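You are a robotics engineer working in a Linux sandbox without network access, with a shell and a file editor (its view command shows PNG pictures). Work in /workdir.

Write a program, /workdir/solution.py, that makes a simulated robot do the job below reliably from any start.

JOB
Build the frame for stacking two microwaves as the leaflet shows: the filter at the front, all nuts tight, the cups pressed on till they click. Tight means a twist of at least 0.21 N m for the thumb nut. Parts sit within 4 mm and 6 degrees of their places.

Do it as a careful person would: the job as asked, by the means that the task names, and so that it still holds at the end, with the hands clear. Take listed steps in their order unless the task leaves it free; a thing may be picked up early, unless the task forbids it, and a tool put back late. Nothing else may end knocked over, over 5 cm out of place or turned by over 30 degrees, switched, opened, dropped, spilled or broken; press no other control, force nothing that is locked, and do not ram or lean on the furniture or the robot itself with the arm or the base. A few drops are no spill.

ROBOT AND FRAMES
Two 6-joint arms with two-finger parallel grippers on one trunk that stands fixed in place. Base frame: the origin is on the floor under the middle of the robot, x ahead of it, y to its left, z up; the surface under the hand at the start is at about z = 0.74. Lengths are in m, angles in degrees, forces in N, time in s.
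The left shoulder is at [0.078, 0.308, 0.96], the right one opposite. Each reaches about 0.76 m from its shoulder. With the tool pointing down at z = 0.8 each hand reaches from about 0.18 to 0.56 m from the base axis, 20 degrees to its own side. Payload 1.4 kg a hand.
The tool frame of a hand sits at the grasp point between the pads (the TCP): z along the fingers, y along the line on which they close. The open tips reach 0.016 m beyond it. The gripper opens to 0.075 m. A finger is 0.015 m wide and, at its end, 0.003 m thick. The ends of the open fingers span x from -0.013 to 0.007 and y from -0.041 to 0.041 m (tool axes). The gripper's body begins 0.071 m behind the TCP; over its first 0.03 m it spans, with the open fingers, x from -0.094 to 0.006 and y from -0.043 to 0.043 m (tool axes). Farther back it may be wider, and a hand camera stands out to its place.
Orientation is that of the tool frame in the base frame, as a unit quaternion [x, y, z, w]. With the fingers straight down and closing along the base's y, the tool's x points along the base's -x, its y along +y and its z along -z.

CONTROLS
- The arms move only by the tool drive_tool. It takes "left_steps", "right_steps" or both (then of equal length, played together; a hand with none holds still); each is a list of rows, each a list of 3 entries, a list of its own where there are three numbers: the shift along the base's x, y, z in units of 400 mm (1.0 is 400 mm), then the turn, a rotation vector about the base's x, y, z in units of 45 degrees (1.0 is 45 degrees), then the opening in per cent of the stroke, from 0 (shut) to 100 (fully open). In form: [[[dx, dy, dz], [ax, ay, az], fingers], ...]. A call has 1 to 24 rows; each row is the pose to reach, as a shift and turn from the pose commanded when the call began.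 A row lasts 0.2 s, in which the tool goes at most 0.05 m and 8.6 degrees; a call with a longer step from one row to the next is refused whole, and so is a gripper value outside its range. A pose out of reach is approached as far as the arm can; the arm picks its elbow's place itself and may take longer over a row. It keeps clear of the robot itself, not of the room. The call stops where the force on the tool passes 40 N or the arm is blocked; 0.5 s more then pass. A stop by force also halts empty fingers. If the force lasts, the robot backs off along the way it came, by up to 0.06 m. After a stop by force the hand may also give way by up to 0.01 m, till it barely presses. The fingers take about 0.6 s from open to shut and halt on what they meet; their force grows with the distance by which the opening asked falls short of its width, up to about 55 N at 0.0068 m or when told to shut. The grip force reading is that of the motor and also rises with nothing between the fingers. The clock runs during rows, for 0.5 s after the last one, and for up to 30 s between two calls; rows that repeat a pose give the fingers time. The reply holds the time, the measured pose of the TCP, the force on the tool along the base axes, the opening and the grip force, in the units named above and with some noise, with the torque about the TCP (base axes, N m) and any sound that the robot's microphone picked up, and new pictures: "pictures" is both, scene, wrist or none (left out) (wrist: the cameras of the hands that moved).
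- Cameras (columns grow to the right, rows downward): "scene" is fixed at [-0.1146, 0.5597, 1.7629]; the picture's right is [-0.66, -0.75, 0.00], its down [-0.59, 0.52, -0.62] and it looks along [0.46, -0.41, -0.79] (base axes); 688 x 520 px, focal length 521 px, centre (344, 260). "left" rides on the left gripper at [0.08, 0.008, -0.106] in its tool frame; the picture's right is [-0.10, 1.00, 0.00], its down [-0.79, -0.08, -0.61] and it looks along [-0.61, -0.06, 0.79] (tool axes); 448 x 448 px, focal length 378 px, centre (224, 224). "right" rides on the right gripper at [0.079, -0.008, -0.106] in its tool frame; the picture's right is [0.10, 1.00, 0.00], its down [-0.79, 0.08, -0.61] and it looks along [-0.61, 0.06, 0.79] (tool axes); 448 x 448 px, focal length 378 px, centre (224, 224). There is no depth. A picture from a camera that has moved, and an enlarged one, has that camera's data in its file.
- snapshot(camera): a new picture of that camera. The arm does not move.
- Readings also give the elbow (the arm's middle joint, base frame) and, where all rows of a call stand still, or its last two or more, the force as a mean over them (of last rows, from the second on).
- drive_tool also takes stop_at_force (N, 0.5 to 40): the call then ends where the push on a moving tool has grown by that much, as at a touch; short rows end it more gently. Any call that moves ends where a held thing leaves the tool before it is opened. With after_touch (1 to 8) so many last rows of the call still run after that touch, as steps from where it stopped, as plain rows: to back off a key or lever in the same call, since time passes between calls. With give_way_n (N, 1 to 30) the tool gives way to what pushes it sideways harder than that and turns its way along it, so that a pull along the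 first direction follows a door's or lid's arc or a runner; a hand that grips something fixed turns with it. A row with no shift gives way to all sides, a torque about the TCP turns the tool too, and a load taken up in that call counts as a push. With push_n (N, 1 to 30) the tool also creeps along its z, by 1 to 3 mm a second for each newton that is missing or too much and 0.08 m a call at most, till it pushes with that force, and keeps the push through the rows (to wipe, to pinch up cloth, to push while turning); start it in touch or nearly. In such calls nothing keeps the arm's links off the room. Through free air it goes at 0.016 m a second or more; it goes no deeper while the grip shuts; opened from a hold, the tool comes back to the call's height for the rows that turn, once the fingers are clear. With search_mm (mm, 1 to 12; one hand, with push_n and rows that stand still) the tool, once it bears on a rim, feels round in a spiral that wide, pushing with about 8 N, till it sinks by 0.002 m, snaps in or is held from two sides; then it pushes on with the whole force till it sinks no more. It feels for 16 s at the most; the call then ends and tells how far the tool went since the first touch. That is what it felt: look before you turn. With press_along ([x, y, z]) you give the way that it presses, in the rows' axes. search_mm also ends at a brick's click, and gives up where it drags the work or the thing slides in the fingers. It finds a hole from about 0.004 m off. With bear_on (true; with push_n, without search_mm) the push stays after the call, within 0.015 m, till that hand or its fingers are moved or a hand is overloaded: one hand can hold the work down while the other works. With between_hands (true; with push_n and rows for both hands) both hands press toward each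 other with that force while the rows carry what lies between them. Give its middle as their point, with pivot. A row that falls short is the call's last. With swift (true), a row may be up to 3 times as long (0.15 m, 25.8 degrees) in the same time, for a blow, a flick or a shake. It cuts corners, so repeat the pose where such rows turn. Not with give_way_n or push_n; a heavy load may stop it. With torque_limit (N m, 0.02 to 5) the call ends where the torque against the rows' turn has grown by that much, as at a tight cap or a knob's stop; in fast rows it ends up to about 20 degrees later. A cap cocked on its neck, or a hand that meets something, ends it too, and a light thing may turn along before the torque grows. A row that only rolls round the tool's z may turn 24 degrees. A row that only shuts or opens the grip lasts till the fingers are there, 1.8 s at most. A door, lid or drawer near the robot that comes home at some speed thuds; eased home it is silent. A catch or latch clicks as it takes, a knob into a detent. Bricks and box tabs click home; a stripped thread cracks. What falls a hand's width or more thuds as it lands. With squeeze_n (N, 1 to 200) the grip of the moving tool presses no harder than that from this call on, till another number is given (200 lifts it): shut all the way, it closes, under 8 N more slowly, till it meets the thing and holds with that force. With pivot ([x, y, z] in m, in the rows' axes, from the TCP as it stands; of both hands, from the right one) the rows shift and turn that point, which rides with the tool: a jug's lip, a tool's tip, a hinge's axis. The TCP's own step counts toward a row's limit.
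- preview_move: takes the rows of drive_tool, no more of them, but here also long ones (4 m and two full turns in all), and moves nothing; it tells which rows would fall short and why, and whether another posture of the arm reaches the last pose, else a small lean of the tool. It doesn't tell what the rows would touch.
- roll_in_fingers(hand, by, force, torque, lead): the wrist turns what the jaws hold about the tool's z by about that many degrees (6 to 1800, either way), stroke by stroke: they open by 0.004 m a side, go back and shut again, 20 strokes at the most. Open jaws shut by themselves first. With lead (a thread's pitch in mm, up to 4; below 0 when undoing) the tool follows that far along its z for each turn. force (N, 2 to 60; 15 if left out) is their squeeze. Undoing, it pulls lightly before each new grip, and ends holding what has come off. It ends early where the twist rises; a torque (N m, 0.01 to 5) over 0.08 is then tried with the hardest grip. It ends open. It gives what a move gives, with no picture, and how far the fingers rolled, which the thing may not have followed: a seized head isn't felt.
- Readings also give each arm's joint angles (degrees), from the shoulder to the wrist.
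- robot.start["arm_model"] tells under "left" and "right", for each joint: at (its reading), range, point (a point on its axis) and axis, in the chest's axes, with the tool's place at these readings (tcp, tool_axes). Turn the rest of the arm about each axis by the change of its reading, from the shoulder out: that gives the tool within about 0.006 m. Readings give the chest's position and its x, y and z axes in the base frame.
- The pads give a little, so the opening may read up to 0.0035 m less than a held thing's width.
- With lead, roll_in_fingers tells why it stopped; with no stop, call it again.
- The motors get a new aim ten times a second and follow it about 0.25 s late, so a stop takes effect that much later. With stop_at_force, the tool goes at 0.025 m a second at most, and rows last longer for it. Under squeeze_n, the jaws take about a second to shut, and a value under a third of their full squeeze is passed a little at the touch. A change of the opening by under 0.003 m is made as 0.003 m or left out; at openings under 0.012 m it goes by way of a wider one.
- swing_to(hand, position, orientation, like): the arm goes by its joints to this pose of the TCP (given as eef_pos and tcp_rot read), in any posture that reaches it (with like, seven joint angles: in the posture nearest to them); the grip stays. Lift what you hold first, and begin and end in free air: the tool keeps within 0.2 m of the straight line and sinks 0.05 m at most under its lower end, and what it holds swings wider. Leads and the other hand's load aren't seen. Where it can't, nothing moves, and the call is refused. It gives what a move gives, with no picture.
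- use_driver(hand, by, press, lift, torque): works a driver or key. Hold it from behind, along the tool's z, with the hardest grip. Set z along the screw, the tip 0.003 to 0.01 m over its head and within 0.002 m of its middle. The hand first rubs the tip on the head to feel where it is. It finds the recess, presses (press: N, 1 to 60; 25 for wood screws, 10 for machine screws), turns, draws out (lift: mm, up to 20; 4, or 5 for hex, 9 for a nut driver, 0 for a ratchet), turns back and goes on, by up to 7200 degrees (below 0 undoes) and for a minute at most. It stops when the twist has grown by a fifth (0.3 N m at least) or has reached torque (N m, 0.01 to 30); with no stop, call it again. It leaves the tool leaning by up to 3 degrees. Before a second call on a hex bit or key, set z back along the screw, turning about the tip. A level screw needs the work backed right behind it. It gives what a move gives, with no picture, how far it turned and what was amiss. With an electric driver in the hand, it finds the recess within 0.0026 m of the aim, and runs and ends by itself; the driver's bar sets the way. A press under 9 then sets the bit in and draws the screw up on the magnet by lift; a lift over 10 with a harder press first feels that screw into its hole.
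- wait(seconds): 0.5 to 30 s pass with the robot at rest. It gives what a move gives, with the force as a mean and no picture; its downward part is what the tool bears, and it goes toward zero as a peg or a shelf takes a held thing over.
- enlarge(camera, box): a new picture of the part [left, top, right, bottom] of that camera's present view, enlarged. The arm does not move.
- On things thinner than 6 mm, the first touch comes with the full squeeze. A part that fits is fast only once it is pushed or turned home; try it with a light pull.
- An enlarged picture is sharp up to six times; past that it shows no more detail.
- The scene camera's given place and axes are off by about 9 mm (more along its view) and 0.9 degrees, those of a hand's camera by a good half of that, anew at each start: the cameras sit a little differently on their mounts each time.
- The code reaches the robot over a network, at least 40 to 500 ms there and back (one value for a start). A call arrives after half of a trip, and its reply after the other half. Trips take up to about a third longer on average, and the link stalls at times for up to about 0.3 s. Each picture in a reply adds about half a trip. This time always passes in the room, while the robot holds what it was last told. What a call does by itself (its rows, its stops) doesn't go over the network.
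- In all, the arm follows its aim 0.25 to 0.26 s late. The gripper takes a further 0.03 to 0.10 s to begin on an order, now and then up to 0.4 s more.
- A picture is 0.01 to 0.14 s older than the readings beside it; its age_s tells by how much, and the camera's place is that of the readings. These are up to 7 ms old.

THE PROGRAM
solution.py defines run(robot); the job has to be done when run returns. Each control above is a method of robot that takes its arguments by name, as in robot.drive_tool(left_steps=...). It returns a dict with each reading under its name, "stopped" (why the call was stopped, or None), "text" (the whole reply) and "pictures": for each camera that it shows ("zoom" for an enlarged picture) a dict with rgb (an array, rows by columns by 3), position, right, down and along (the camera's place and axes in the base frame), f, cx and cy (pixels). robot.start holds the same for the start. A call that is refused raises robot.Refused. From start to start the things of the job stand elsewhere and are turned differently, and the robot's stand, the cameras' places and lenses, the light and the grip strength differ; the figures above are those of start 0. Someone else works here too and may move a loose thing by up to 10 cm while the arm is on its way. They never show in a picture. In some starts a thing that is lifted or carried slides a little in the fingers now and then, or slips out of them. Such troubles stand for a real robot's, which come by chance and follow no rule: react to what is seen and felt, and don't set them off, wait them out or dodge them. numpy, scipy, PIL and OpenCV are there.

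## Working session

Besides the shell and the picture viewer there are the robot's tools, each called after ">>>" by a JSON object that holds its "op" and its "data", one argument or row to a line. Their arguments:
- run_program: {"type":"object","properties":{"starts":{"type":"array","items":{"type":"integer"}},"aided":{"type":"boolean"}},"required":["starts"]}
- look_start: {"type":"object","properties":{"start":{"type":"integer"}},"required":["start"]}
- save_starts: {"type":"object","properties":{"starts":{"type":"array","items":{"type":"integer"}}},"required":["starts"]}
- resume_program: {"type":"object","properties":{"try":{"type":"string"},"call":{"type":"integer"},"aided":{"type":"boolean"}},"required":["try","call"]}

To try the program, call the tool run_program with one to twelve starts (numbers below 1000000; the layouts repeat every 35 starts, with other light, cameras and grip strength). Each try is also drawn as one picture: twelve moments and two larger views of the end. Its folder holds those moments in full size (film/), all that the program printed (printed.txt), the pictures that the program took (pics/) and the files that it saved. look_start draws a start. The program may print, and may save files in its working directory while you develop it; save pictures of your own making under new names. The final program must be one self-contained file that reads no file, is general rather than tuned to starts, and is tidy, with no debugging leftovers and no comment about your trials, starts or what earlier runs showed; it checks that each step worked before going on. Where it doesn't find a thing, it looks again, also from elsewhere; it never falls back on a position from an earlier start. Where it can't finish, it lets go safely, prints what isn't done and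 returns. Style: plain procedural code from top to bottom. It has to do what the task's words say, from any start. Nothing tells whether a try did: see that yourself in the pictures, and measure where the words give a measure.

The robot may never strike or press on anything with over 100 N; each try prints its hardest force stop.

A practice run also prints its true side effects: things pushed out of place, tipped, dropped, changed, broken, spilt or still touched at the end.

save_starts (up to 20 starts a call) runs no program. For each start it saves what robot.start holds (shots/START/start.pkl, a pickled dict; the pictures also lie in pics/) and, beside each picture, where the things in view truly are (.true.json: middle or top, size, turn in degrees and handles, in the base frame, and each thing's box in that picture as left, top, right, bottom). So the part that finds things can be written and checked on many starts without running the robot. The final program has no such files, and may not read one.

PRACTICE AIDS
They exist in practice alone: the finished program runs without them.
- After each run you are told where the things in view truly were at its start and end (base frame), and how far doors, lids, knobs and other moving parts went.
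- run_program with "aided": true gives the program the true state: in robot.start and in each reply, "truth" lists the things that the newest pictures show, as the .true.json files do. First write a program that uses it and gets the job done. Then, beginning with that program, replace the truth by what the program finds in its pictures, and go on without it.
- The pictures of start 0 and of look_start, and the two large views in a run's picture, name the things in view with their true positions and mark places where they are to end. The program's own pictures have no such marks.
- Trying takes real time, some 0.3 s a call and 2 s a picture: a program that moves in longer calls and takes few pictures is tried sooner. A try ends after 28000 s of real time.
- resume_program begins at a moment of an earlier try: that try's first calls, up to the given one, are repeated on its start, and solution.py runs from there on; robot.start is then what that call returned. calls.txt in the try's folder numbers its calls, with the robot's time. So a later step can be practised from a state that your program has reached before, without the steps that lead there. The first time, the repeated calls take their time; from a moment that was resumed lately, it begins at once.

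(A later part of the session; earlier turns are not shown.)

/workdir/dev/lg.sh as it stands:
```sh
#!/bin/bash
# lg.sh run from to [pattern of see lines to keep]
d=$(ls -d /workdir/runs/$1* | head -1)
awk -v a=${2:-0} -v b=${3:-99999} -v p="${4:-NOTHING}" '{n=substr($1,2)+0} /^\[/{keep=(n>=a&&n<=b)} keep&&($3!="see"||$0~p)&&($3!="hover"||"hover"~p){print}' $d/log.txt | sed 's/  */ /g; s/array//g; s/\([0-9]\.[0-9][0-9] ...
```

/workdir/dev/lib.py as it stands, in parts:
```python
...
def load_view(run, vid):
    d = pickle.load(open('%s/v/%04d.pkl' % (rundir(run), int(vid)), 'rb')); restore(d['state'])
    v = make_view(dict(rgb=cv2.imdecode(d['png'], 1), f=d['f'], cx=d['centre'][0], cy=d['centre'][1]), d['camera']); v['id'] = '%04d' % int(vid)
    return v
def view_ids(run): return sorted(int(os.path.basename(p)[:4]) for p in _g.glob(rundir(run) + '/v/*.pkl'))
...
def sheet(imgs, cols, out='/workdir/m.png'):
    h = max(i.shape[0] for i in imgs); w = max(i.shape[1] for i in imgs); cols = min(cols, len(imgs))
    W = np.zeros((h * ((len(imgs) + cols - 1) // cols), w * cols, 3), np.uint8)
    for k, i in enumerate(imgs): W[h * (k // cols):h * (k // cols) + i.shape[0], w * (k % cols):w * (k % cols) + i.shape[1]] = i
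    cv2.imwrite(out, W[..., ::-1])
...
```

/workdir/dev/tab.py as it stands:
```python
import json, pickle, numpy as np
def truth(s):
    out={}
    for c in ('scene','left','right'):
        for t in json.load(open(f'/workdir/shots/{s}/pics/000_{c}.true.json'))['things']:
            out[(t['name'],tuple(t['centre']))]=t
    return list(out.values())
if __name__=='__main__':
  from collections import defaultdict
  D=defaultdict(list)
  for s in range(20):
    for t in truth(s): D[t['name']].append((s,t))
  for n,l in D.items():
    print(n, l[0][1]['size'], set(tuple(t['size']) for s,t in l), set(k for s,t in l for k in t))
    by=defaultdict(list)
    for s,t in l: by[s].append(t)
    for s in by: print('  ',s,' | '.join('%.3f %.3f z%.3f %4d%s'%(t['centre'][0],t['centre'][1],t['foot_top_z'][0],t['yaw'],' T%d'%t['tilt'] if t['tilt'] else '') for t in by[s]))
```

```bash
cd /workdir; echo "=33"; bash dev/lg.sh 055_start33 880 955 stop | head -70; echo "=34"; bash dev/lg.sh 055_start34 76 92 stop | head -40;  bash dev/lg.sh 055_start34 458 477 stop | head -40
```

```text
=33
[881 1940s] see 0881 left stop 2 OK sup 0.63 n 172 sur 1.3 (-1.95 -1.69 -1.74 | -3.85 3.52 7.29) new ['0.95', '0.93', '0.83', '0.80'] share 0.97 seen 
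[881 1940s] see 0881 left stop 3 BAD sup 0.29 n 136 sur 1.2 (1.12 1.02 -0.62 | 5.75 -4.72 5.84) new ['0.62', '0.52', '0.50', '0.42'] share 0.68 seen 1
[881 1940s] grasp stop 2 2 10.2 ('left', 'steep 37', 35, 'lean 0', ([11., 0., 22.]), ([ 42., 71., 58., 72., 121., -36.]))
[883 1951s] see 0883 left stop 2 OK sup 0.92 n 90 sur 0.8 (1.18 0.49 -0.14 | -5.70 1.22 0.69) new ['0.81', '0.80', '0.76', '0.51'] share 1.00 seen 1.0
[883 1951s] grasp stop 2 2 2.6 ('left', 'steep 44', 35, 'lean 0', ([ 8., 0., 17.]), ([ 34., 27., 131., -14., 116., 19.]))
[885 1957s] FOLLOW left 150.0 0.93 n 853 sur 1.9 (0.44 0.44 0.45 | -0.08 0.05 -0.07)
[885 1957s] see 0885 left stop 2 BAD sup 0.55 n 73 sur 1.5 (-4.45 -2.16 -3.14 | 1.34 6.67 4.24) new ['0.88', '0.88', '0.85', '0.81'] share 1.00 seen 0
[885 1957s] see 0885 left stop 2 OK sup 0.74 n 154 sur 1.3 (-3.36 1.56 0.60 | 4.18 7.67 -0.48) new ['0.92', '0.90', '0.81', '0.81'] share 0.98 seen 1.
[885 1957s] grasp stop 2 2 10.6 ('left', 'steep 43', 29, 'lean 0', ([11., 0., 27.]), ([ 47., 51., 96., 34., 132., -38.]))
[887 1968s] see 0887 left stop 2 OK sup 0.92 n 125 sur 0.4 (0.09 1.23 -0.38 | -0.63 -1.70 -1.79) new ['0.91', '0.90', '0.88', '0.70'] share 0.99 seen 
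[887 1968s] grasp stop 2 2 10.3 ('left', 'steep 42', 29, 'lean 0', ([11., 0., 27.]), ([ 47., 53., 93., 37., 131., -37.]))
[892 1983s] closed stop 2 13.3 of 29.0 23.7 (1.77 -1.26 2.20 | -0.07 0.42 0.54)
[894 1987s] SETBACK a stop is not held properly
[896 1991s] see 0896 left stop 2 OK sup 0.79 n 107 sur 0.5 (1.93 0.50 0.40 | 0.30 -1.39 2.47) new ['0.94', '0.89', '0.84', '0.81'] share 1.00 seen 0.8
[896 1991s] grasp stop 2 2 inf None
[896 1991s] grasp stop 2 216 8.9 ('left', 'steep 20', 35, 'lean 0', ([ 2., 0., 14.]), ([ 22., 36., 110., 26., 71., -64.]))
[898 2007s] see 0898 left stop 2 OK sup 0.84 n 164 sur 1.2 (0.48 1.20 -1.76 | 0.30 -7.73 -4.43) new ['0.76', '0.73', '0.68', '0.64'] share 0.98 seen 0
[898 2007s] grasp stop 2 2 8.8 ('left', 'steep 31', 35, 'lean 0', ([14., 0., 24.]), ([ 41., 69., 60., 74., 112., -42.]))
[900 2016s] FOLLOW left 300.0 0.76 n 150 sur 2.1 (-1.05 0.01 -5.44 | -0.05 0.39 0.01)
[900 2016s] see 0900 left stop 2 OK sup 0.90 n 121 sur 1.5 (-4.35 -0.31 0.94 | 2.25 6.75 6.07) new ['1.02', '0.94', '0.91', '0.88'] share 0.99 seen 1.
[900 2016s] grasp stop 2 2 inf None
[900 2016s] grasp stop 2 2 inf None
[900 2016s] grasp stop 2 216 9.4 ('left', 'steep 31', 35, 'lean 0', ([17., 0., 24.]), ([ 42., 67., 63., 71., 113., -41.]))
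[904 2033s] closed stop 2 35.7 of 35.2 21.2 (0.79 -0.07 3.19 | 0.26 0.36 0.39)
[905 2035s] lifted [-2.86 0.62 -9.63] [ 0.38 3.58 -5.90] [ 0.5 0.3 -2.3]
[906 2036s] see 0906 left stop 2 OK sup 0.77 n 145 sur 1.8 (1.37 -0.07 0.19 | -0.52 -4.93 -2.04) rank 0
[908 2042s] see 0908 left stop 2 OK sup 0.82 n 131 sur 1.1 (-0.13 -0.11 -0.09 | -0.15 0.45 -0.41) rank 0
[910 2046s] see 0910 left stop 2 OK sup 0.90 n 103 sur 0.5 (-0.12 0.04 -0.04 | 0.01 0.25 -0.03) rank 0
[910 2046s] at [[-0.6, 1.4, 19.0]] [0.6 0.5 0.3]
[915 2059s] at [[3.5, -0.9, 9.2]] [0.3 1.1 1.4]
[916 2064s] at [[0.6, 0.8, 9.0]] [ 2.5 -0.8 1. ]
[917 2069s] at [[1.3, 0.4, 8.8]] [ 1.8 -0.9 1.4]
[919 2075s] see 0919 right stop 2 OK sup 0.82 n 51 sur 1.2 (1.03 -2.05 0.34 | -0.05 -0.59 -0.51) rank 0
[920 2081s] at [[2.3, -1.5, 9.4]] [ 2.3 -0.1 3.3]
[922 2084s] see 0922 left stop 2 OK sup 0.76 n 93 sur 0.4 (-0.03 -0.05 -0.00 | -0.04 0.02 -0.09) rank 0
[922 2084s] at [[-0.4, 1.5, 15.7]] [0.3 0. 1. ]
[927 2097s] at [[6.5, 1.1, 9.5]] [-0.8 0.6 1.3]
[928 2102s] at [[2.2, 0.3, 9.4]] [ 2.7 -0.7 1.3]
[929 2108s] at [[3.0, 1.1, 9.5]] [3.6 0. 1.9]
[931 2113s] see 0931 right stop 2 OK sup 0.92 n 52 sur 1.2 (0.96 -0.52 0.23 | -2.17 1.33 -0.21) rank 1
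[932 2119s] at [[3.0, -1.0, 9.7]] [2.2 0.2 3. ]
[934 2122s] see 0934 left stop 2 OK sup 0.95 n 98 sur 2.1 (-0.62 0.96 0.39 | 1.92 -2.53 3.55) rank 1
[934 2122s] at [[-2.8, 3.7, 19.5]] [0.3 0.1 1.6]
[939 2135s] at [[-0.1, 0.2, 4.6]] [ 0.9 -1. 1. ]
[940 2137s] at [[-0.2, 0.3, 1.5]] [-1.2 0.3 1.3]
[945 2144s] FOLLOW left 150.0 1.00 n 71 sur 3.1 (-3.46 3.39 -2.45 | 0.81 -0.09 -0.89)
[945 2144s] see 0945 left stop 2 OK sup 0.93 n 74 sur 1.3 (0.29 -0.57 1.01 | 0.32 -2.75 -0.64) 
[945 2144s] see 0945 left stop 2 OK sup 0.92 n 74 sur 0.2 (0.07 -0.01 -0.00 | -0.03 -0.12 -0.04) rank 0
[945 2144s] SEATED? stop 2 True [[1.9, 0.5, 1.4]] 3.40
[946 2146s] CHECKPOINT 20 stop real 5579
[946 2146s] grasp stop 1 2 2.1 ('right', 'steep 38', 35, 'lean 0', ([ 8., 0., 17.]), ([-56., 46., 90., 23., 58., -55.]))
[949 2154s] SETBACK a stop is not where it was
[951 2157s] see 0951 right stop 1 OK sup 0.93 n 76 sur 0.6 (-1.18 -0.13 -2.65 | -1.03 -0.39 -1.64) new ['0.86', '0.79', '0.66', '0.57'] share 0.96 see
[951 2157s] grasp stop 1 2 2.1 ('right', 'steep 38', 35, 'lean 0', ([ 8., 0., 17.]), ([-56., 46., 90., 24., 58., -55.]))
[953 2162s] see 0953 right stop 1 BAD sup 0.50 n 76 sur 2.4 (-0.23 -5.95 4.22 | -14.01 -5.05 -4.29) new ['0.61', '0.41', '0.39', '0.37'] share 0.61 se
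[953 2162s] SETBACK a stop is not where it was
[955 2166s] see 0955 right stop 1 BAD sup 0.96 n 78 sur 1.0 (1.66 -0.84 -4.61 | -0.96 0.43 -1.21) new ['0.64', '0.61', '0.55', '0.46'] share 0.57 seen
=34
[77 169s] see 0077 right stop 1 OK sup 0.88 n 89 sur 0.7 (-0.59 -3.35 -0.40 | 0.64 -1.66 1.44) new ['0.63', '0.58', '0.57', '0.48'] share 0.98 seen 0.
[77 169s] grasp stop 1 216 13.1 ('right', 'steep 49', 29, 'lean 0', ([-1., 0., 20.]), ([-13., 60., 73., 25., 134., 100.]))
[79 178s] grasp stop 1 216 13.0 ('right', 'steep 49', 29, 'lean 0', ([-1., 0., 20.]), ([-13., 60., 73., 25., 134., 100.]))
[83 191s] closed stop 1 13.4 of 29.0 24.3 (-0.23 3.35 1.48 | -0.40 0.29 0.42)
[85 194s] SETBACK a stop is not held properly
[87 199s] see 0087 right stop 1 OK sup 1.00 n 113 sur 0.2 (0.60 -0.22 0.18 | 1.59 -0.21 0.21) new ['0.83', '0.80', '0.76', '0.72'] share 0.97 seen 1.0
[87 199s] grasp stop 1 2 inf None
[87 199s] grasp stop 1 216 inf None
[89 214s] see 0089 right stop 1 OK sup 0.83 n 119 sur 0.5 (0.31 0.98 -0.96 | -0.63 2.32 -2.94) new ['0.90', '0.70', '0.69', '0.68'] share 0.99 seen 1.
[89 214s] grasp stop 1 216 inf None
[91 224s] see 0091 right stop 1 OK sup 0.95 n 117 sur 0.8 (-0.47 0.98 0.31 | 3.72 3.27 -3.04) new ['0.90', '0.72', '0.71', '0.70'] share 0.98 seen 1.0
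[91 224s] grasp stop 1 216 inf None
[91 224s] SETBACK a stop is out of reach
[91 224s] grasp pillar 4 8 3.8 ('left', 'steep 38', 40, 'lean 0', ([-0., 0., 38.]), ([-19., 68., 48., 27., 97., 9.]))
[458 983s] see 0458 right stop 1 OK sup 0.97 n 109 sur 1.8 (2.03 -0.59 0.43 | 4.53 -1.69 -13.25) new ['0.83', '0.81', '0.76', '0.73'] share 0.99 seen 
[458 983s] grasp stop 1 2 inf None
[458 983s] grasp stop 1 216 inf None
[460 995s] see 0460 right stop 1 OK sup 0.75 n 93 sur 2.3 (-4.72 3.53 8.95 | -2.14 0.65 -6.43) new ['0.77', '0.71', '0.68', '0.67'] share 1.00 seen 0.
[460 995s] grasp stop 1 216 3.5 ('right', 'steep 44', 35, 'lean 0', ([-8., 0., 22.]), ([-26., 51., 92., -5., 82., -0.]))
[462 1000s] see 0462 right stop 1 BAD sup 0.58 n 149 sur 0.4 (-0.32 -0.76 -0.60 | -2.41 -1.19 0.36) new ['0.82', '0.51', '0.45', '0.43'] share 1.00 se
[462 1000s] see 0462 right stop 1 OK sup 0.79 n 101 sur 0.6 (0.73 -0.60 -1.21 | 0.51 3.79 -2.20) new ['0.84', '0.53', '0.51', '0.50'] share 1.00 seen 
[462 1000s] see 0462 right stop 3 BAD sup 0.84 n 134 sur 2.7 (1.49 -3.35 3.09 | -18.76 -7.07 1.48) new ['0.69', '0.44', '0.39', '0.37'] share 0.95 see
[462 1000s] grasp stop 1 216 8.2 ('right', 'steep 42', 35, 'lean 0', ([-12., 0., 28.]), ([-22., 53., 87., -1., 93., 2.]))
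[468 1017s] closed stop 1 0.0 of 35.2 44.4 (1.19 -0.06 2.13 | -0.06 0.08 0.43)
[470 1021s] SETBACK a stop is not held properly
[472 1023s] see 0472 right stop 1 OK sup 0.75 n 76 sur 2.3 (6.92 -0.25 -8.73 | -0.42 3.41 2.49) new ['0.79', '0.75', '0.69', '0.64'] share 0.97 seen 1
[472 1023s] grasp stop 1 2 inf None
[472 1023s] grasp stop 1 216 inf None
[474 1036s] see 0474 right stop 1 OK sup 0.86 n 125 sur 1.3 (3.65 -3.94 2.81 | -2.28 -1.09 -3.09) new ['0.91', '0.60', '0.58', '0.54'] share 1.00 seen
[474 1036s] grasp stop 1 216 inf None
[476 1046s] see 0476 right stop 1 OK sup 0.94 n 102 sur 1.6 (2.30 -2.62 -2.77 | -5.63 1.61 -8.83) new ['0.89', '0.61', '0.61', '0.53'] share 1.00 seen
[476 1046s] grasp stop 1 216 inf None
[476 1046s] SETBACK a stop is out of reach
```

```bash
cd /workdir; echo "=61"; bash dev/lg.sh 055_start61 1012 1054 stop | head -60; echo "=64"; bash dev/lg.sh 055_start64 955 978 stop | head -40; echo "=82"; bash dev/lg.sh 055_start82 488 512 | head -40; echo "=59"; bash dev/lg.sh 055_start59 350 374 filter| head -30; sed -n 112,150p src/20_shapes.py
```

```text
=61
[1012 2619s] REPLY drive_tool None ['heard: snap']
[1012 2619s] press 18 [ 2.2 0.4 -0.9] [ 1.1 2.2 10.8]
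[1015 2624s] FOLLOW right 150.0 0.95 n 591 sur 3.0 (-0.43 1.55 -0.70 | 0.26 -0.07 0.18)
[1015 2624s] SEATED? cup 2 True [[0.4, -0.6, 0.3]] 0.63
[1016 2626s] CHECKPOINT 19 stop real 7632
[1016 2626s] grasp stop 1 2 4.0 ('left', 'steep 54', 35, 'lean 0', ([10., 0., 12.]), ([ -1., 70., 54., 5., 73., -15.]))
[1019 2636s] see 1019 left stop 1 BAD sup 0.46 n 185 sur 1.6 (-1.17 2.03 -0.09 | 10.40 7.13 0.19) new ['0.87', '0.80', '0.77', '0.58'] share 0.93 seen
[1019 2636s] see 1019 left stop 1 BAD sup 0.58 n 159 sur 1.8 (1.35 0.40 -1.67 | 3.48 1.03 -13.45) new ['0.99', '0.96', '0.89', '0.64'] share 0.98 seen
[1019 2636s] see 1019 left stop 1 OK sup 0.77 n 162 sur 3.2 (0.97 -0.02 0.47 | 0.47 4.54 -24.80) new ['1.02', '0.94', '0.92', '0.82'] share 1.00 seen 
[1019 2636s] grasp stop 1 2 4.0 ('left', 'steep 50', 35, 'lean 0', ([10., 0., 17.]), ([ -0., 72., 48., 13., 77., -13.]))
[1025 2652s] closed stop 1 35.9 of 35.2 23.4 (1.42 -0.49 0.80 | -0.04 0.33 -0.19)
[1026 2656s] REPLY drive_tool stopped in row 6 (left hand): the held thing left the tool; the commanded pose is now the measured one ['stopped in row 
[1027 2657s] SETBACK a stop slipped out of the fingers
[1029 2660s] REPLY drive_tool stopped in row 5 (left hand): the force on the tool passed its limit at 40 N (the readings are from after the stop); the
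[1032 2665s] FOLLOW left 300.0 0.76 n 179 sur 4.3 (-15.38 1.35 -5.39 | 0.08 2.78 -0.05)
[1032 2665s] see 1032 left stop 1 OK sup 0.88 n 109 sur 1.8 (-1.16 -0.63 0.03 | -4.75 -12.83 2.42) new ['0.92', '0.78', '0.75', '0.68'] share 1.00 see
[1032 2665s] grasp stop 1 2 12.1 ('left', 'steep 36', 29, 'lean 0', ([13., 0., 22.]), ([ 16., 73., 47., 27., 104., -86.]))
[1034 2674s] see 1034 left stop 1 OK sup 0.92 n 140 sur 0.4 (0.56 -0.24 -0.39 | -0.45 1.07 -2.61) new ['0.90', '0.87', '0.82', '0.74'] share 0.97 seen
[1034 2674s] grasp stop 1 2 inf None
[1034 2674s] grasp stop 1 2 inf None
[1034 2674s] grasp stop 1 216 inf None
[1034 2674s] grasp stop 1 216 inf None
[1036 2689s] FOLLOW left 150.0 0.89 n 308 sur 2.4 (2.43 1.81 0.90 | -0.05 -0.07 0.34)
[1036 2689s] see 1036 left stop 1 OK sup 0.82 n 105 sur 2.6 (-2.84 2.18 -2.52 | -11.06 -16.03 -1.10) new ['0.89', '0.85', '0.71', '0.63'] share 0.99 s
[1036 2689s] grasp stop 1 2 inf None
[1036 2689s] grasp stop 1 2 inf None
[1036 2689s] grasp stop 1 216 21.6 ('left', 'steep 33', 29, 'lean 0', ([19., -0., 23.]), ([ 14., 73., 45., 31., 94., -86.]))
[1038 2701s] see 1038 left stop 1 OK sup 0.90 n 141 sur 0.2 (-0.20 -0.43 0.71 | 0.50 0.80 0.51) new ['0.85', '0.83', '0.83', '0.70'] share 0.97 seen 1
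[1038 2701s] grasp stop 1 2 inf None
[1038 2701s] grasp stop 1 2 inf None
[1038 2701s] grasp stop 1 216 31.9 ('left', 'steep 45', 34, 'lean 0', ([19., -0., 19.]), ([ 14., 66., 68., 3., 97., -83.]))
[1044 2723s] REPLY drive_tool stopped in row 1 (left hand): the held thing left the tool; the commanded pose is now the measured one ['stopped in row 
[1044 2723s] closed stop 1 0.0 of 34.2 37.5 (-1.45 -9.32 3.93 | 1.54 -0.57 0.44)
[1046 2727s] SETBACK a stop is not held properly
[1049 2733s] see 1049 left stop 1 OK sup 0.98 n 84 sur 1.0 (0.79 1.12 0.10 | -0.68 0.60 7.72) new ['0.89', '0.64', '0.62', '0.55'] share 0.99 seen 1.0
[1049 2733s] grasp stop 1 2 inf None
[1049 2733s] grasp stop 1 216 inf None
[1051 2747s] see 1051 left stop 1 BAD sup 0.48 n 103 sur 1.8 (-0.22 -1.88 -5.47 | -2.84 -8.40 6.87) new ['0.73', '0.46', '0.43', '0.39'] share 0.81 se
[1051 2747s] see 1051 left stop 1 OK sup 0.69 n 68 sur 3.1 (2.21 -2.08 -13.74 | 4.40 7.89 -3.95) new ['0.71', '0.53', '0.48', '0.44'] share 0.95 seen 
[1051 2747s] grasp stop 1 2 inf None
[1051 2747s] grasp stop 1 216 inf None
[1053 2760s] see 1053 left stop 1 OK sup 0.86 n 87 sur 1.5 (3.08 3.92 1.40 | 2.74 -1.36 7.65) new ['0.87', '0.61', '0.60', '0.53'] share 0.98 seen 1.0
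[1053 2760s] grasp stop 1 2 inf None
[1053 2760s] grasp stop 1 216 inf None
[1053 2760s] SETBACK a stop is out of reach
=64
[957 2145s] SEATED? cup 2 True [[0.8, -0.6, 0.6]] 2.37
[958 2147s] CHECKPOINT 19 stop real 6346
[958 2147s] grasp stop 2 2 11.7 ('left', 'steep 61', 29, 'lean 0', ([11., -0., 23.]), ([-17., 72., 55., -4., 61., -18.]))
[961 2157s] FOLLOW left 150.0 1.00 n 23 sur 0.7 (-0.92 -0.91 1.00 | -0.16 0.05 -0.12)
[961 2157s] see 0961 left stop 2 BAD sup 0.66 n 155 sur 1.7 (-2.45 -2.58 1.08 | 4.07 -0.25 -12.04) new ['0.71', '0.68', '0.61', '0.47'] share 0.56 see
[961 2157s] see 0961 left stop 2 OK sup 0.76 n 105 sur 0.7 (0.18 1.22 0.64 | -2.50 -2.41 3.38) new ['0.88', '0.87', '0.69', '0.49'] share 1.00 seen 1.
[961 2157s] grasp stop 2 2 13.9 ('left', 'steep 49', 34, 'lean 0', ([10., -0., 25.]), ([-19., 72., 61., 1., 76., 106.]))
[963 2166s] FOLLOW left 150.0 1.00 n 30 sur 1.6 (-2.39 -1.45 0.25 | -0.09 0.07 -0.40)
[963 2166s] see 0963 left stop 2 OK sup 0.94 n 100 sur 0.5 (0.58 -0.14 1.23 | 3.31 0.74 1.77) new ['0.94', '0.93', '0.93', '0.55'] share 1.00 seen 1.0
[963 2166s] grasp stop 2 2 11.8 ('left', 'steep 59', 29, 'lean 0', ([11., -0., 23.]), ([-17., 75., 48., 4., 62., -18.]))
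[965 2175s] see 0965 left stop 2 OK sup 0.62 n 180 sur 1.4 (0.58 -0.13 0.37 | -1.33 11.03 -0.76) new ['0.86', '0.75', '0.63', '0.49'] share 1.00 seen 
[965 2175s] grasp stop 2 2 inf None
[965 2175s] grasp stop 2 2 inf None
[965 2175s] grasp stop 2 144 15.2 ('left', 'steep 50', 13, 'lean 0', ([ 8., -0., 15.]), ([-13., 69., 54., 8., 83., -7.]))
[969 2190s] closed stop 2 0.0 of 13.2 41.6 (1.11 -0.73 -0.50 | -0.25 0.39 0.08)
[971 2193s] SETBACK a stop is not held properly
[973 2196s] see 0973 left stop 2 OK sup 0.81 n 80 sur 2.0 (4.77 6.86 0.18 | -0.38 5.38 6.71) new ['0.71', '0.62', '0.59', '0.52'] share 0.98 seen 1.00
[973 2196s] grasp stop 2 2 inf None
[973 2196s] grasp stop 2 144 inf None
[975 2208s] see 0975 left stop 2 OK sup 0.76 n 80 sur 1.9 (-1.93 -0.08 7.01 | -2.76 7.83 -5.42) new ['0.83', '0.55', '0.52', '0.50'] share 1.00 seen 1
[975 2208s] grasp stop 2 2 inf None
[975 2208s] grasp stop 2 144 inf None
[977 2219s] see 0977 left stop 2 BAD sup 0.58 n 106 sur 1.8 (-3.08 0.21 -8.56 | 0.38 -2.46 -1.79) new ['0.87', '0.56', '0.53', '0.52'] share 1.00 seen
[977 2219s] see 0977 left stop 2 OK sup 0.72 n 85 sur 1.6 (-3.15 -1.41 6.69 | -4.73 -1.44 -1.46) new ['0.80', '0.57', '0.55', '0.49'] share 1.00 seen 
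[977 2219s] grasp stop 2 2 inf None
[977 2219s] grasp stop 2 144 inf None
[977 2219s] SETBACK a stop is out of reach
=82
[489 890s] FOLLOW right 150.0 1.00 n 24 sur 2.0 (-2.08 2.07 0.07 | -0.06 -0.10 0.49)
[489 890s] grasp short vent 2 34 0.7 ('right', 'steep 8', 3, 'lean 0', ([ 2., 0., 18.]), ([-0., 55., 69., 50., 89., 1.]))
[491 894s] grasp short vent 2 34 0.6 ('right', 'steep 8', 3, 'lean 0', ([ 2., 0., 18.]), ([-1., 55., 68., 51., 88., 1.]))
[496 902s] closed short vent 2 2.4 of 3.0 52.7 (0.79 -0.37 2.70 | -0.01 0.35 0.33)
[496 902s] draw out 0.0 0.03 1 [ 0.00 -0.03 0. ]
[498 906s] lifted [ -4.32 1.72 -13.12] [-3.93 0.84 -7.93] [ 1. 0.4 -2.5]
[503 916s] FOLLOW left 150.0 0.91 n 267 sur 1.4 (-0.62 0.37 0.50 | -0.21 0.12 0.33)
[505 919s] SETBACK a pose is out of reach
[509 924s] FOLLOW left 150.0 0.92 n 287 sur 1.7 (-1.22 0.42 0.93 | -0.16 0.08 0.15)
[511 927s] SETBACK a pose is out of reach
=59
[353 784s] FOLLOW left 150.0 0.92 n 266 sur 2.0 (-0.90 0.08 1.39 | -0.22 0.04 0.28)
[354 786s] beyond -0.2
[355 788s] beyond -1.2
[355 788s] steer [0.4 0.4] [54.5 35.9]
[357 791s] at [[-0.6, 1.5, 40.0], [-0.9, 1.1, 29.2]] [ 3. 0. -1.3]
[359 796s] at [[0.4, 1.7, 11.3], [0.2, 0.8, 3.0]] [-0.9 0.2 -0.3]
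[361 803s] at [[-1.5, 0.3, 0.5], [-1.5, -0.8, 1.0]] [ 3.5 -0.9 1.2]
[365 810s] FOLLOW left 150.0 0.89 n 599 sur 2.4 (0.35 -2.17 -1.42 | -0.17 0.11 -0.15)
[365 810s] SEATED? short vent 2 True [[-1.4, 1.0, 0.9], [-1.4, 0.6, 0.7]] 1.28
[366 812s] CHECKPOINT 8 filter real 1808
[369 824s] see 0369 right filter 1 OK sup 0.96 n 165 sur 1.3 (5.34 -1.12 0.06 | 0.05 -0.60 -0.14) rank 0
[369 824s] grasp filter 1 34 inf None
[371 832s] see 0371 right filter 1 OK sup 0.97 n 229 sur 1.7 (1.49 1.00 -2.41 | -0.30 0.37 0.13) rank 0
[371 832s] grasp filter 1 34 inf None
[373 839s] see 0373 right filter 1 OK sup 0.94 n 218 sur 1.1 (-0.42 -0.06 0.63 | 0.08 0.05 -0.01) rank 0
[373 839s] grasp filter 1 34 inf None
[373 839s] SETBACK a filter is out of reach
    edges = [ring(0, 0, -9, 20), ring(0, 0, 9, 20), ring(0, 0, 9, 17.45)]
    return shape([drum(0, 0, (-9, 9), 20)], edges, [(0, 0, -9, 9, 20)], mass=0.02)


def stop_shape():
    body, tongue = ((-7, 7), (-18, 18), (-15.5, 24.5)), ((-2.75, 2.75), (-9.5, 9.5), (-24.5, -15.5))
    rounded = (-6.6, 6.6), (-17.6, 17.6), (-15.1, 24.1)
    return shape([block(*rounded), block(*tongue)], block_edges(*rounded) + block_edges(*tongue), mass=0.02)


PANELS = ('short vent', 'long vent', 'filter')
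SHAPE = {
    'plate': plate_shape(), 'pillar': pillar_shape(), 'rail': rail_shape(), 'filter': panel_shape(430, 0.07),
    'short vent': panel_shape(230, 0.15, range(-80, 81, 20)), 'long vent': panel_shape(430, 0.28, range(-180, 181, 20)),
    'nut': nut_shape(), 'cup': cup_shape(), 'stop': stop_shape(),
}

# A finger's cross-sections in the tool frame: z, x from, x to, thickness.
FINGER = np.array([(16, -7, 5, 3), (0, -20, 5, 6), (-22, -40, 4, 11), (-38, -60, 3, 19), (-57, -97, 2, 27)], float)
FINGER_SOLIDS = {s: [hull_planes(np.vstack([block((a, b), (0, s * thick), (z,)) for z, a, b, thick in FINGER[i:i + 2]]))
                     for i in range(len(FINGER) - 1)] for s in (1, -1)}
TOOL_BLOCKS = [block((-97, 2), (-46, 46), (-85, -57)), block((-75, -13), (-31, 31), (-200, -85)),
               block((-142, -75), (-31, 31), (-215, -140)), block((70, 101), (-20, 20), (-135, -106)),
               block((-15, 75), (-16, 16), (-160, -128))]
LINK_BLOCKS = {1: block((-40, 40), (-45, 45), (-35, 300)), 2: block((-35, 280), (-42, 42), (-30, 98)),
               3: block((-35, 35), (-35, 35), (-100, 30))}
ROBOT_BLOCKS = [block((-400, 162), (-425, 425), (794, 858)), block((-60, 60), (-80, 80), (858, 1400))] + [
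    block((10, 115), (y - 50, y + 50), (858, 1000)) for y in (-300, 300)]


def finger_balls():
    balls = []
    for z in (14.5, 10, 5, 0, -6, -13, -21, -30, -40, -50):
        a, b, thick = (np.interp(-z, -FINGER[:, 0], FINGER[:, i]) for i in (1, 2, 3))
        for x in np.linspace(a + thick / 2, b - thick / 2, int((b - a) / max(thick, 5)) + 1):
            balls.append((x, thick / 2, z, thick / 2))
    return np.array(balls) * MM
```

```bash
cd /workdir; cat dev/show.py; cat src/45_discover.py | sed -n 1,150p
```

```text
import sys
exec(open('/workdir/dev/lib.py').read())
run, cols, sc = sys.argv[1], int(sys.argv[2]), float(sys.argv[3]); imgs = []
for a in sys.argv[4:]:
    ids = [i for i in view_ids(run) if int(a.split('-')[0]) <= i <= int(a.split('-')[-1])]
    for i in ids:
        v = load_view(run, i); imgs.append(overlay(v, many('%s/v/%04d.fit' % (rundir(run), i)), sc))
sheet(imgs, cols)
# ---------------------------------------------------------------- finding the small parts by their colour

COLOUR = {'pillar': 'blue', 'nut': 'orange', 'cup': 'black', 'stop': 'red'}
# The ways in which each kind can rest on a level top, the usual one first.
PANEL_RESTS = [shift(z=0.032), shift(z=0.0015) @ turn(0, 90)]
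RESTS = {
    'pillar': [shift(z=0.025), shift(z=0.02) @ turn(0, 90)],
    'nut': [shift(z=0.00725), shift(z=0.0145) @ turn(0, 90), shift(z=0.00725) @ turn(0, 180)],
    'cup': [shift(z=0.009), shift(z=0.02) @ turn(0, 90)],
    'stop': [shift(z=0.0245), shift(z=0.007) @ turn(1, 90), shift(z=0.018) @ turn(0, 90), shift(z=0.0245) @ turn(0, 180)],
    'rail': [shift(z=z) for z in (0.025, 0.005, 0.058)], 'short vent': PANEL_RESTS, 'long vent': PANEL_RESTS, 'filter': PANEL_RESTS,
}
# A nut may also lean on its hub and its rim, which its outline does not tell.
NUT_LEANINGS = [turn(2, yaw) @ turn(0, 40) for yaw in range(0, 360, 30)]
COMPASS = ring(0, 0, 0, 1, 16)[:-1, :2]


def new_name(kind):
    return next('%s %d' % (kind, number) for number in range(1, 99) if '%s %d' % (kind, number) not in BODY)


def carried(poses, points):
    """The points as each of several poses places them."""
    return points @ poses[:, :3, :3].transpose(0, 2, 1) + poses[:, None, :3, 3]


def outlines(view, kind, poses):
    """For poses in the camera's frame: the pixel of the part's middle, and the steps from it to its outline."""
    pixels = project(view, carried(poses, SHAPE[kind]['corners']))
    rims = np.take_along_axis(pixels, np.argmax(pixels @ COMPASS.T, axis=1)[:, :, None], axis=1)
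    middles = project(view, poses[:, None, :3, 3])
    return middles, np.concatenate([rims, (rims + np.roll(rims, 1, axis=1)) / 2], axis=1) - middles


def sample(image, pixels):
    return cv2.remap(image, np.float32(pixels - 0.5), None, cv2.INTER_LINEAR, borderMode=cv2.BORDER_REPLICATE)


def colour_share(view, name, pose, rings=(0.45, 0.8)):
    """How much of a part at this pose in the room shows its colour, and how much of it is in sight."""
    kind, camera = BODY[name]['kind'], where(view['camera'])
    local = inverse(camera) @ pose
    middles, steps = outlines(view, kind, local[None])
    pixels = np.concatenate([middles + steps * share for share in rings], axis=1)
    points = np.c_[(pixels[0] - view['centre']) / view['f'], np.ones(pixels.shape[1])] * local[2, 3]
    seen = in_picture(view, points) & in_sight(view, moved(camera, points), name)
    return sample(colour_mask(view, COLOUR[kind]), pixels)[0][seen].sum() / max(seen.sum(), 1), seen.mean()


def rest_guesses(view, kind, pixels, level):
    """For each way of resting, the pose on a level whose outline best fits the colour round some pixels."""
    mask = cv2.GaussianBlur(colour_mask(view, COLOUR[kind]), (0, 0), 1.5)
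    back, guesses = inverse(where(view['camera'])), []
    for rest in RESTS[kind]:
        places = on_level(view, pixels[RANDOM.integers(len(pixels), size=300)], level + rest[2, 3])
        tries = np.c_[places[:, :2], RANDOM.normal((level, 0, 0, 0), (0, 0.02, 0.02, 9), (300, 4))]
        for scatter in (1, 0.6, 0.35, 0.2):
            poses = np.tile(np.eye(4), (len(tries), 1, 1))
            poses[:, :3, :3] = Rotation.from_euler('ZYX', tries[:, :2:-1]).as_matrix()
            poses[:, :3, 3] = tries[:, :3]
            middles, steps = outlines(view, kind, back @ poses @ rest)
            scores = sum(weight * sample(mask, middles + steps * share).mean(axis=1)
                         for share, weight in ((0.5, 0.3), (0.88, 0.7), (1.14, -0.6)))
            scores -= np.sum((tries[:, 3:5] / 0.9) ** 2, axis=1) + ((tries[:, 2] - level) / 0.05) ** 2
            order = np.argsort(-scores)
            tries = np.repeat(tries[order[:10]], 15, axis=0)
            tries[np.arange(150) % 15 > 0] += RANDOM.normal(0, (0.004, 0.004, 0.003, 0.1, 0.1, 0.3), (140, 6)) * scatter
        guesses.append((scores[order[0]] + 0.08 * (not guesses), poses[order[0]] @ rest))
    guesses.sort(key=lambda guess: -guess[0])
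    if kind == 'nut':
        middle = on_level(view, project(view, (back @ guesses[0][1])[:3, 3]), level + 0.009)[0]
        guesses += [(guesses[0][0] - 0.03, shift(*middle) @ leaning) for leaning in NUT_LEANINGS]
    return guesses


def enter_part(view, kind, pixels, level):
    """Fits a new part of this kind round some pixels, and enters it if it is borne out."""
    name, fits = new_name(kind), []
    for _ in range(2):
        guesses = rest_guesses(view, kind, pixels, level)
        for score, pose in guesses:
            if score > max(0.8 if kind == 'cup' else 0.55, guesses[0][0] - 0.2):
                put_body(name, kind, None, pose, spread(5, 5, 5, 8, 8, 8))
                fit = match(view, name, [pose], spread(1.5, 1.5, 1.5, 5, 5, 5))
                if fit:
                    fits.append((fit['support'] + score, pose, fit))
        if not fits or any(fit['support'] > 0.75 for *_, fit in fits):
            break
    if fits:
        _, pose, fit = max(fits, key=lambda entry: entry[0])
        put_body(name, kind, None, pose, spread(5, 5, 5, 8, 8, 8))
        pose = where(view['camera']) @ fit['pose']
        share, seen = colour_share(view, name, pose)
        beside = colour_share(view, name, pose, (1.2, 1.35))[0]
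        found = fit['support'] > 0.6 and share > 0.8 and seen > 0.7 and beside < (0.25 if kind == 'cup' else 0.45)
        dbg_sight(view, name, dict(fit, note='new %s share %.2f seen %.2f beside %.2f' % (['%.2f' % g[0] for g in guesses], share, seen, beside)), found)  #dbg
        if found:
            fuse(name, view['camera'], fit['pose'], fit['information'], fit['pull'])
            return
    if name in BODY:
        forget(name)


def loose(kind):
    return [name for name, body in BODY.items() if body['kind'] == kind and body['parent'] is None]


def built():
    return [name for name in things() if BODY[name]['parent'] == 'plate']


def all_known(kind):
    return sum(BODY[name]['kind'] == kind for name in things()) >= sum(step[0] == kind for step in STEPS)


def over_rails(points):
    """Which points lie over the built-in rails."""
    x, y, _ = np.abs(moved(inverse(where('plate')), points)).T
    return (x < 0.24) & (np.abs(y - 0.23) < 0.035) & any(BODY[name]['kind'] == 'rail' for name in built())


def discover(view, kind, on_rails):
    """Enters the unknown parts of a kind that lie on the table, or else on the rails."""
    eye, level = where(view['camera'])[:3, 3], TABLE + (0.066 if on_rails else 0.004)
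    pixels = np.argwhere(colour_mask(view, COLOUR[kind])[2::4, 2::4])[:, ::-1] * 4 + 2.5
    points = on_level(view, pixels, level + 0.008)
    keep = (np.abs(points - (0.47, 0, TABLE)) < (0.37, 0.85, 1)).all(axis=1) & (np.linalg.norm(points - eye, axis=1) < 0.6)
    if on_rails:
        keep &= over_rails(points)
    elif kind == 'stop':  # the plate's label is red too
        keep &= (np.abs(moved(inverse(where('plate')), points)[:, :2] - (-0.09, 0)) > (0.036, 0.086)).any(axis=1)
    for _ in range(6):
        keep[keep] = in_sight(view, points[keep])
        for name in things():
            if BODY[name]['kind'] == kind:
                keep[keep] = ~hidden(eye, on_level(view, pixels[keep], TABLE), body_solids(name, MM))
        if keep.sum() < 8 or not FILTER['free']:
            break
        gaps = np.linalg.norm(points[keep][::keep.sum() // 200 + 1, None] - points, axis=2)
        near = gaps[np.argmax((keep & (gaps < 0.015)).sum(axis=1) - 0.3 * (keep & (gaps < 0.05)).sum(axis=1))]
        if (keep & (near < 0.02)).sum() >= 6:
            enter_part(view, kind, pixels[keep & (near < 0.02)], level)
        keep &= near > 0.025


def review(view, kinds=COLOUR):
    """Brings the loose small parts up to date: measures them, forgets those that are gone, enters new ones."""
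    for kind in kinds:
        for name in loose(kind):
            if colour_share(view, name, where(name))[1] > 0.6:
```

```bash
cd /workdir; cat > dev/t70.py <<'EOF'
exec(open('/workdir/dev/lib.py').read())
ims=[]
for run,ids in (('055_start33',(949,951,953,955)),('055_start64',(961,963,965,973)),('055_start34',(77,87,460,462)),('055_start61',(1019,1032,1034,1049))):
    have=view_ids(run)
    for i in ids:
        j=min(have,key=lambda k:abs(k-i))
        v=load_view(run,j); im=np.ascontiguousarray(v['rgb']); im=cv2.resize(im,None,fx=0.8,fy=0.8,interpolation=cv2.INTER_AREA)
        cv2.putText(im,'%s %d'%(run[-2:],j),(2,14),0,0.5,(255,255,0),1); ims.append(im)
sheet(ims,4)
EOF
python3 dev/t70.py
```

```text
(no output)
```

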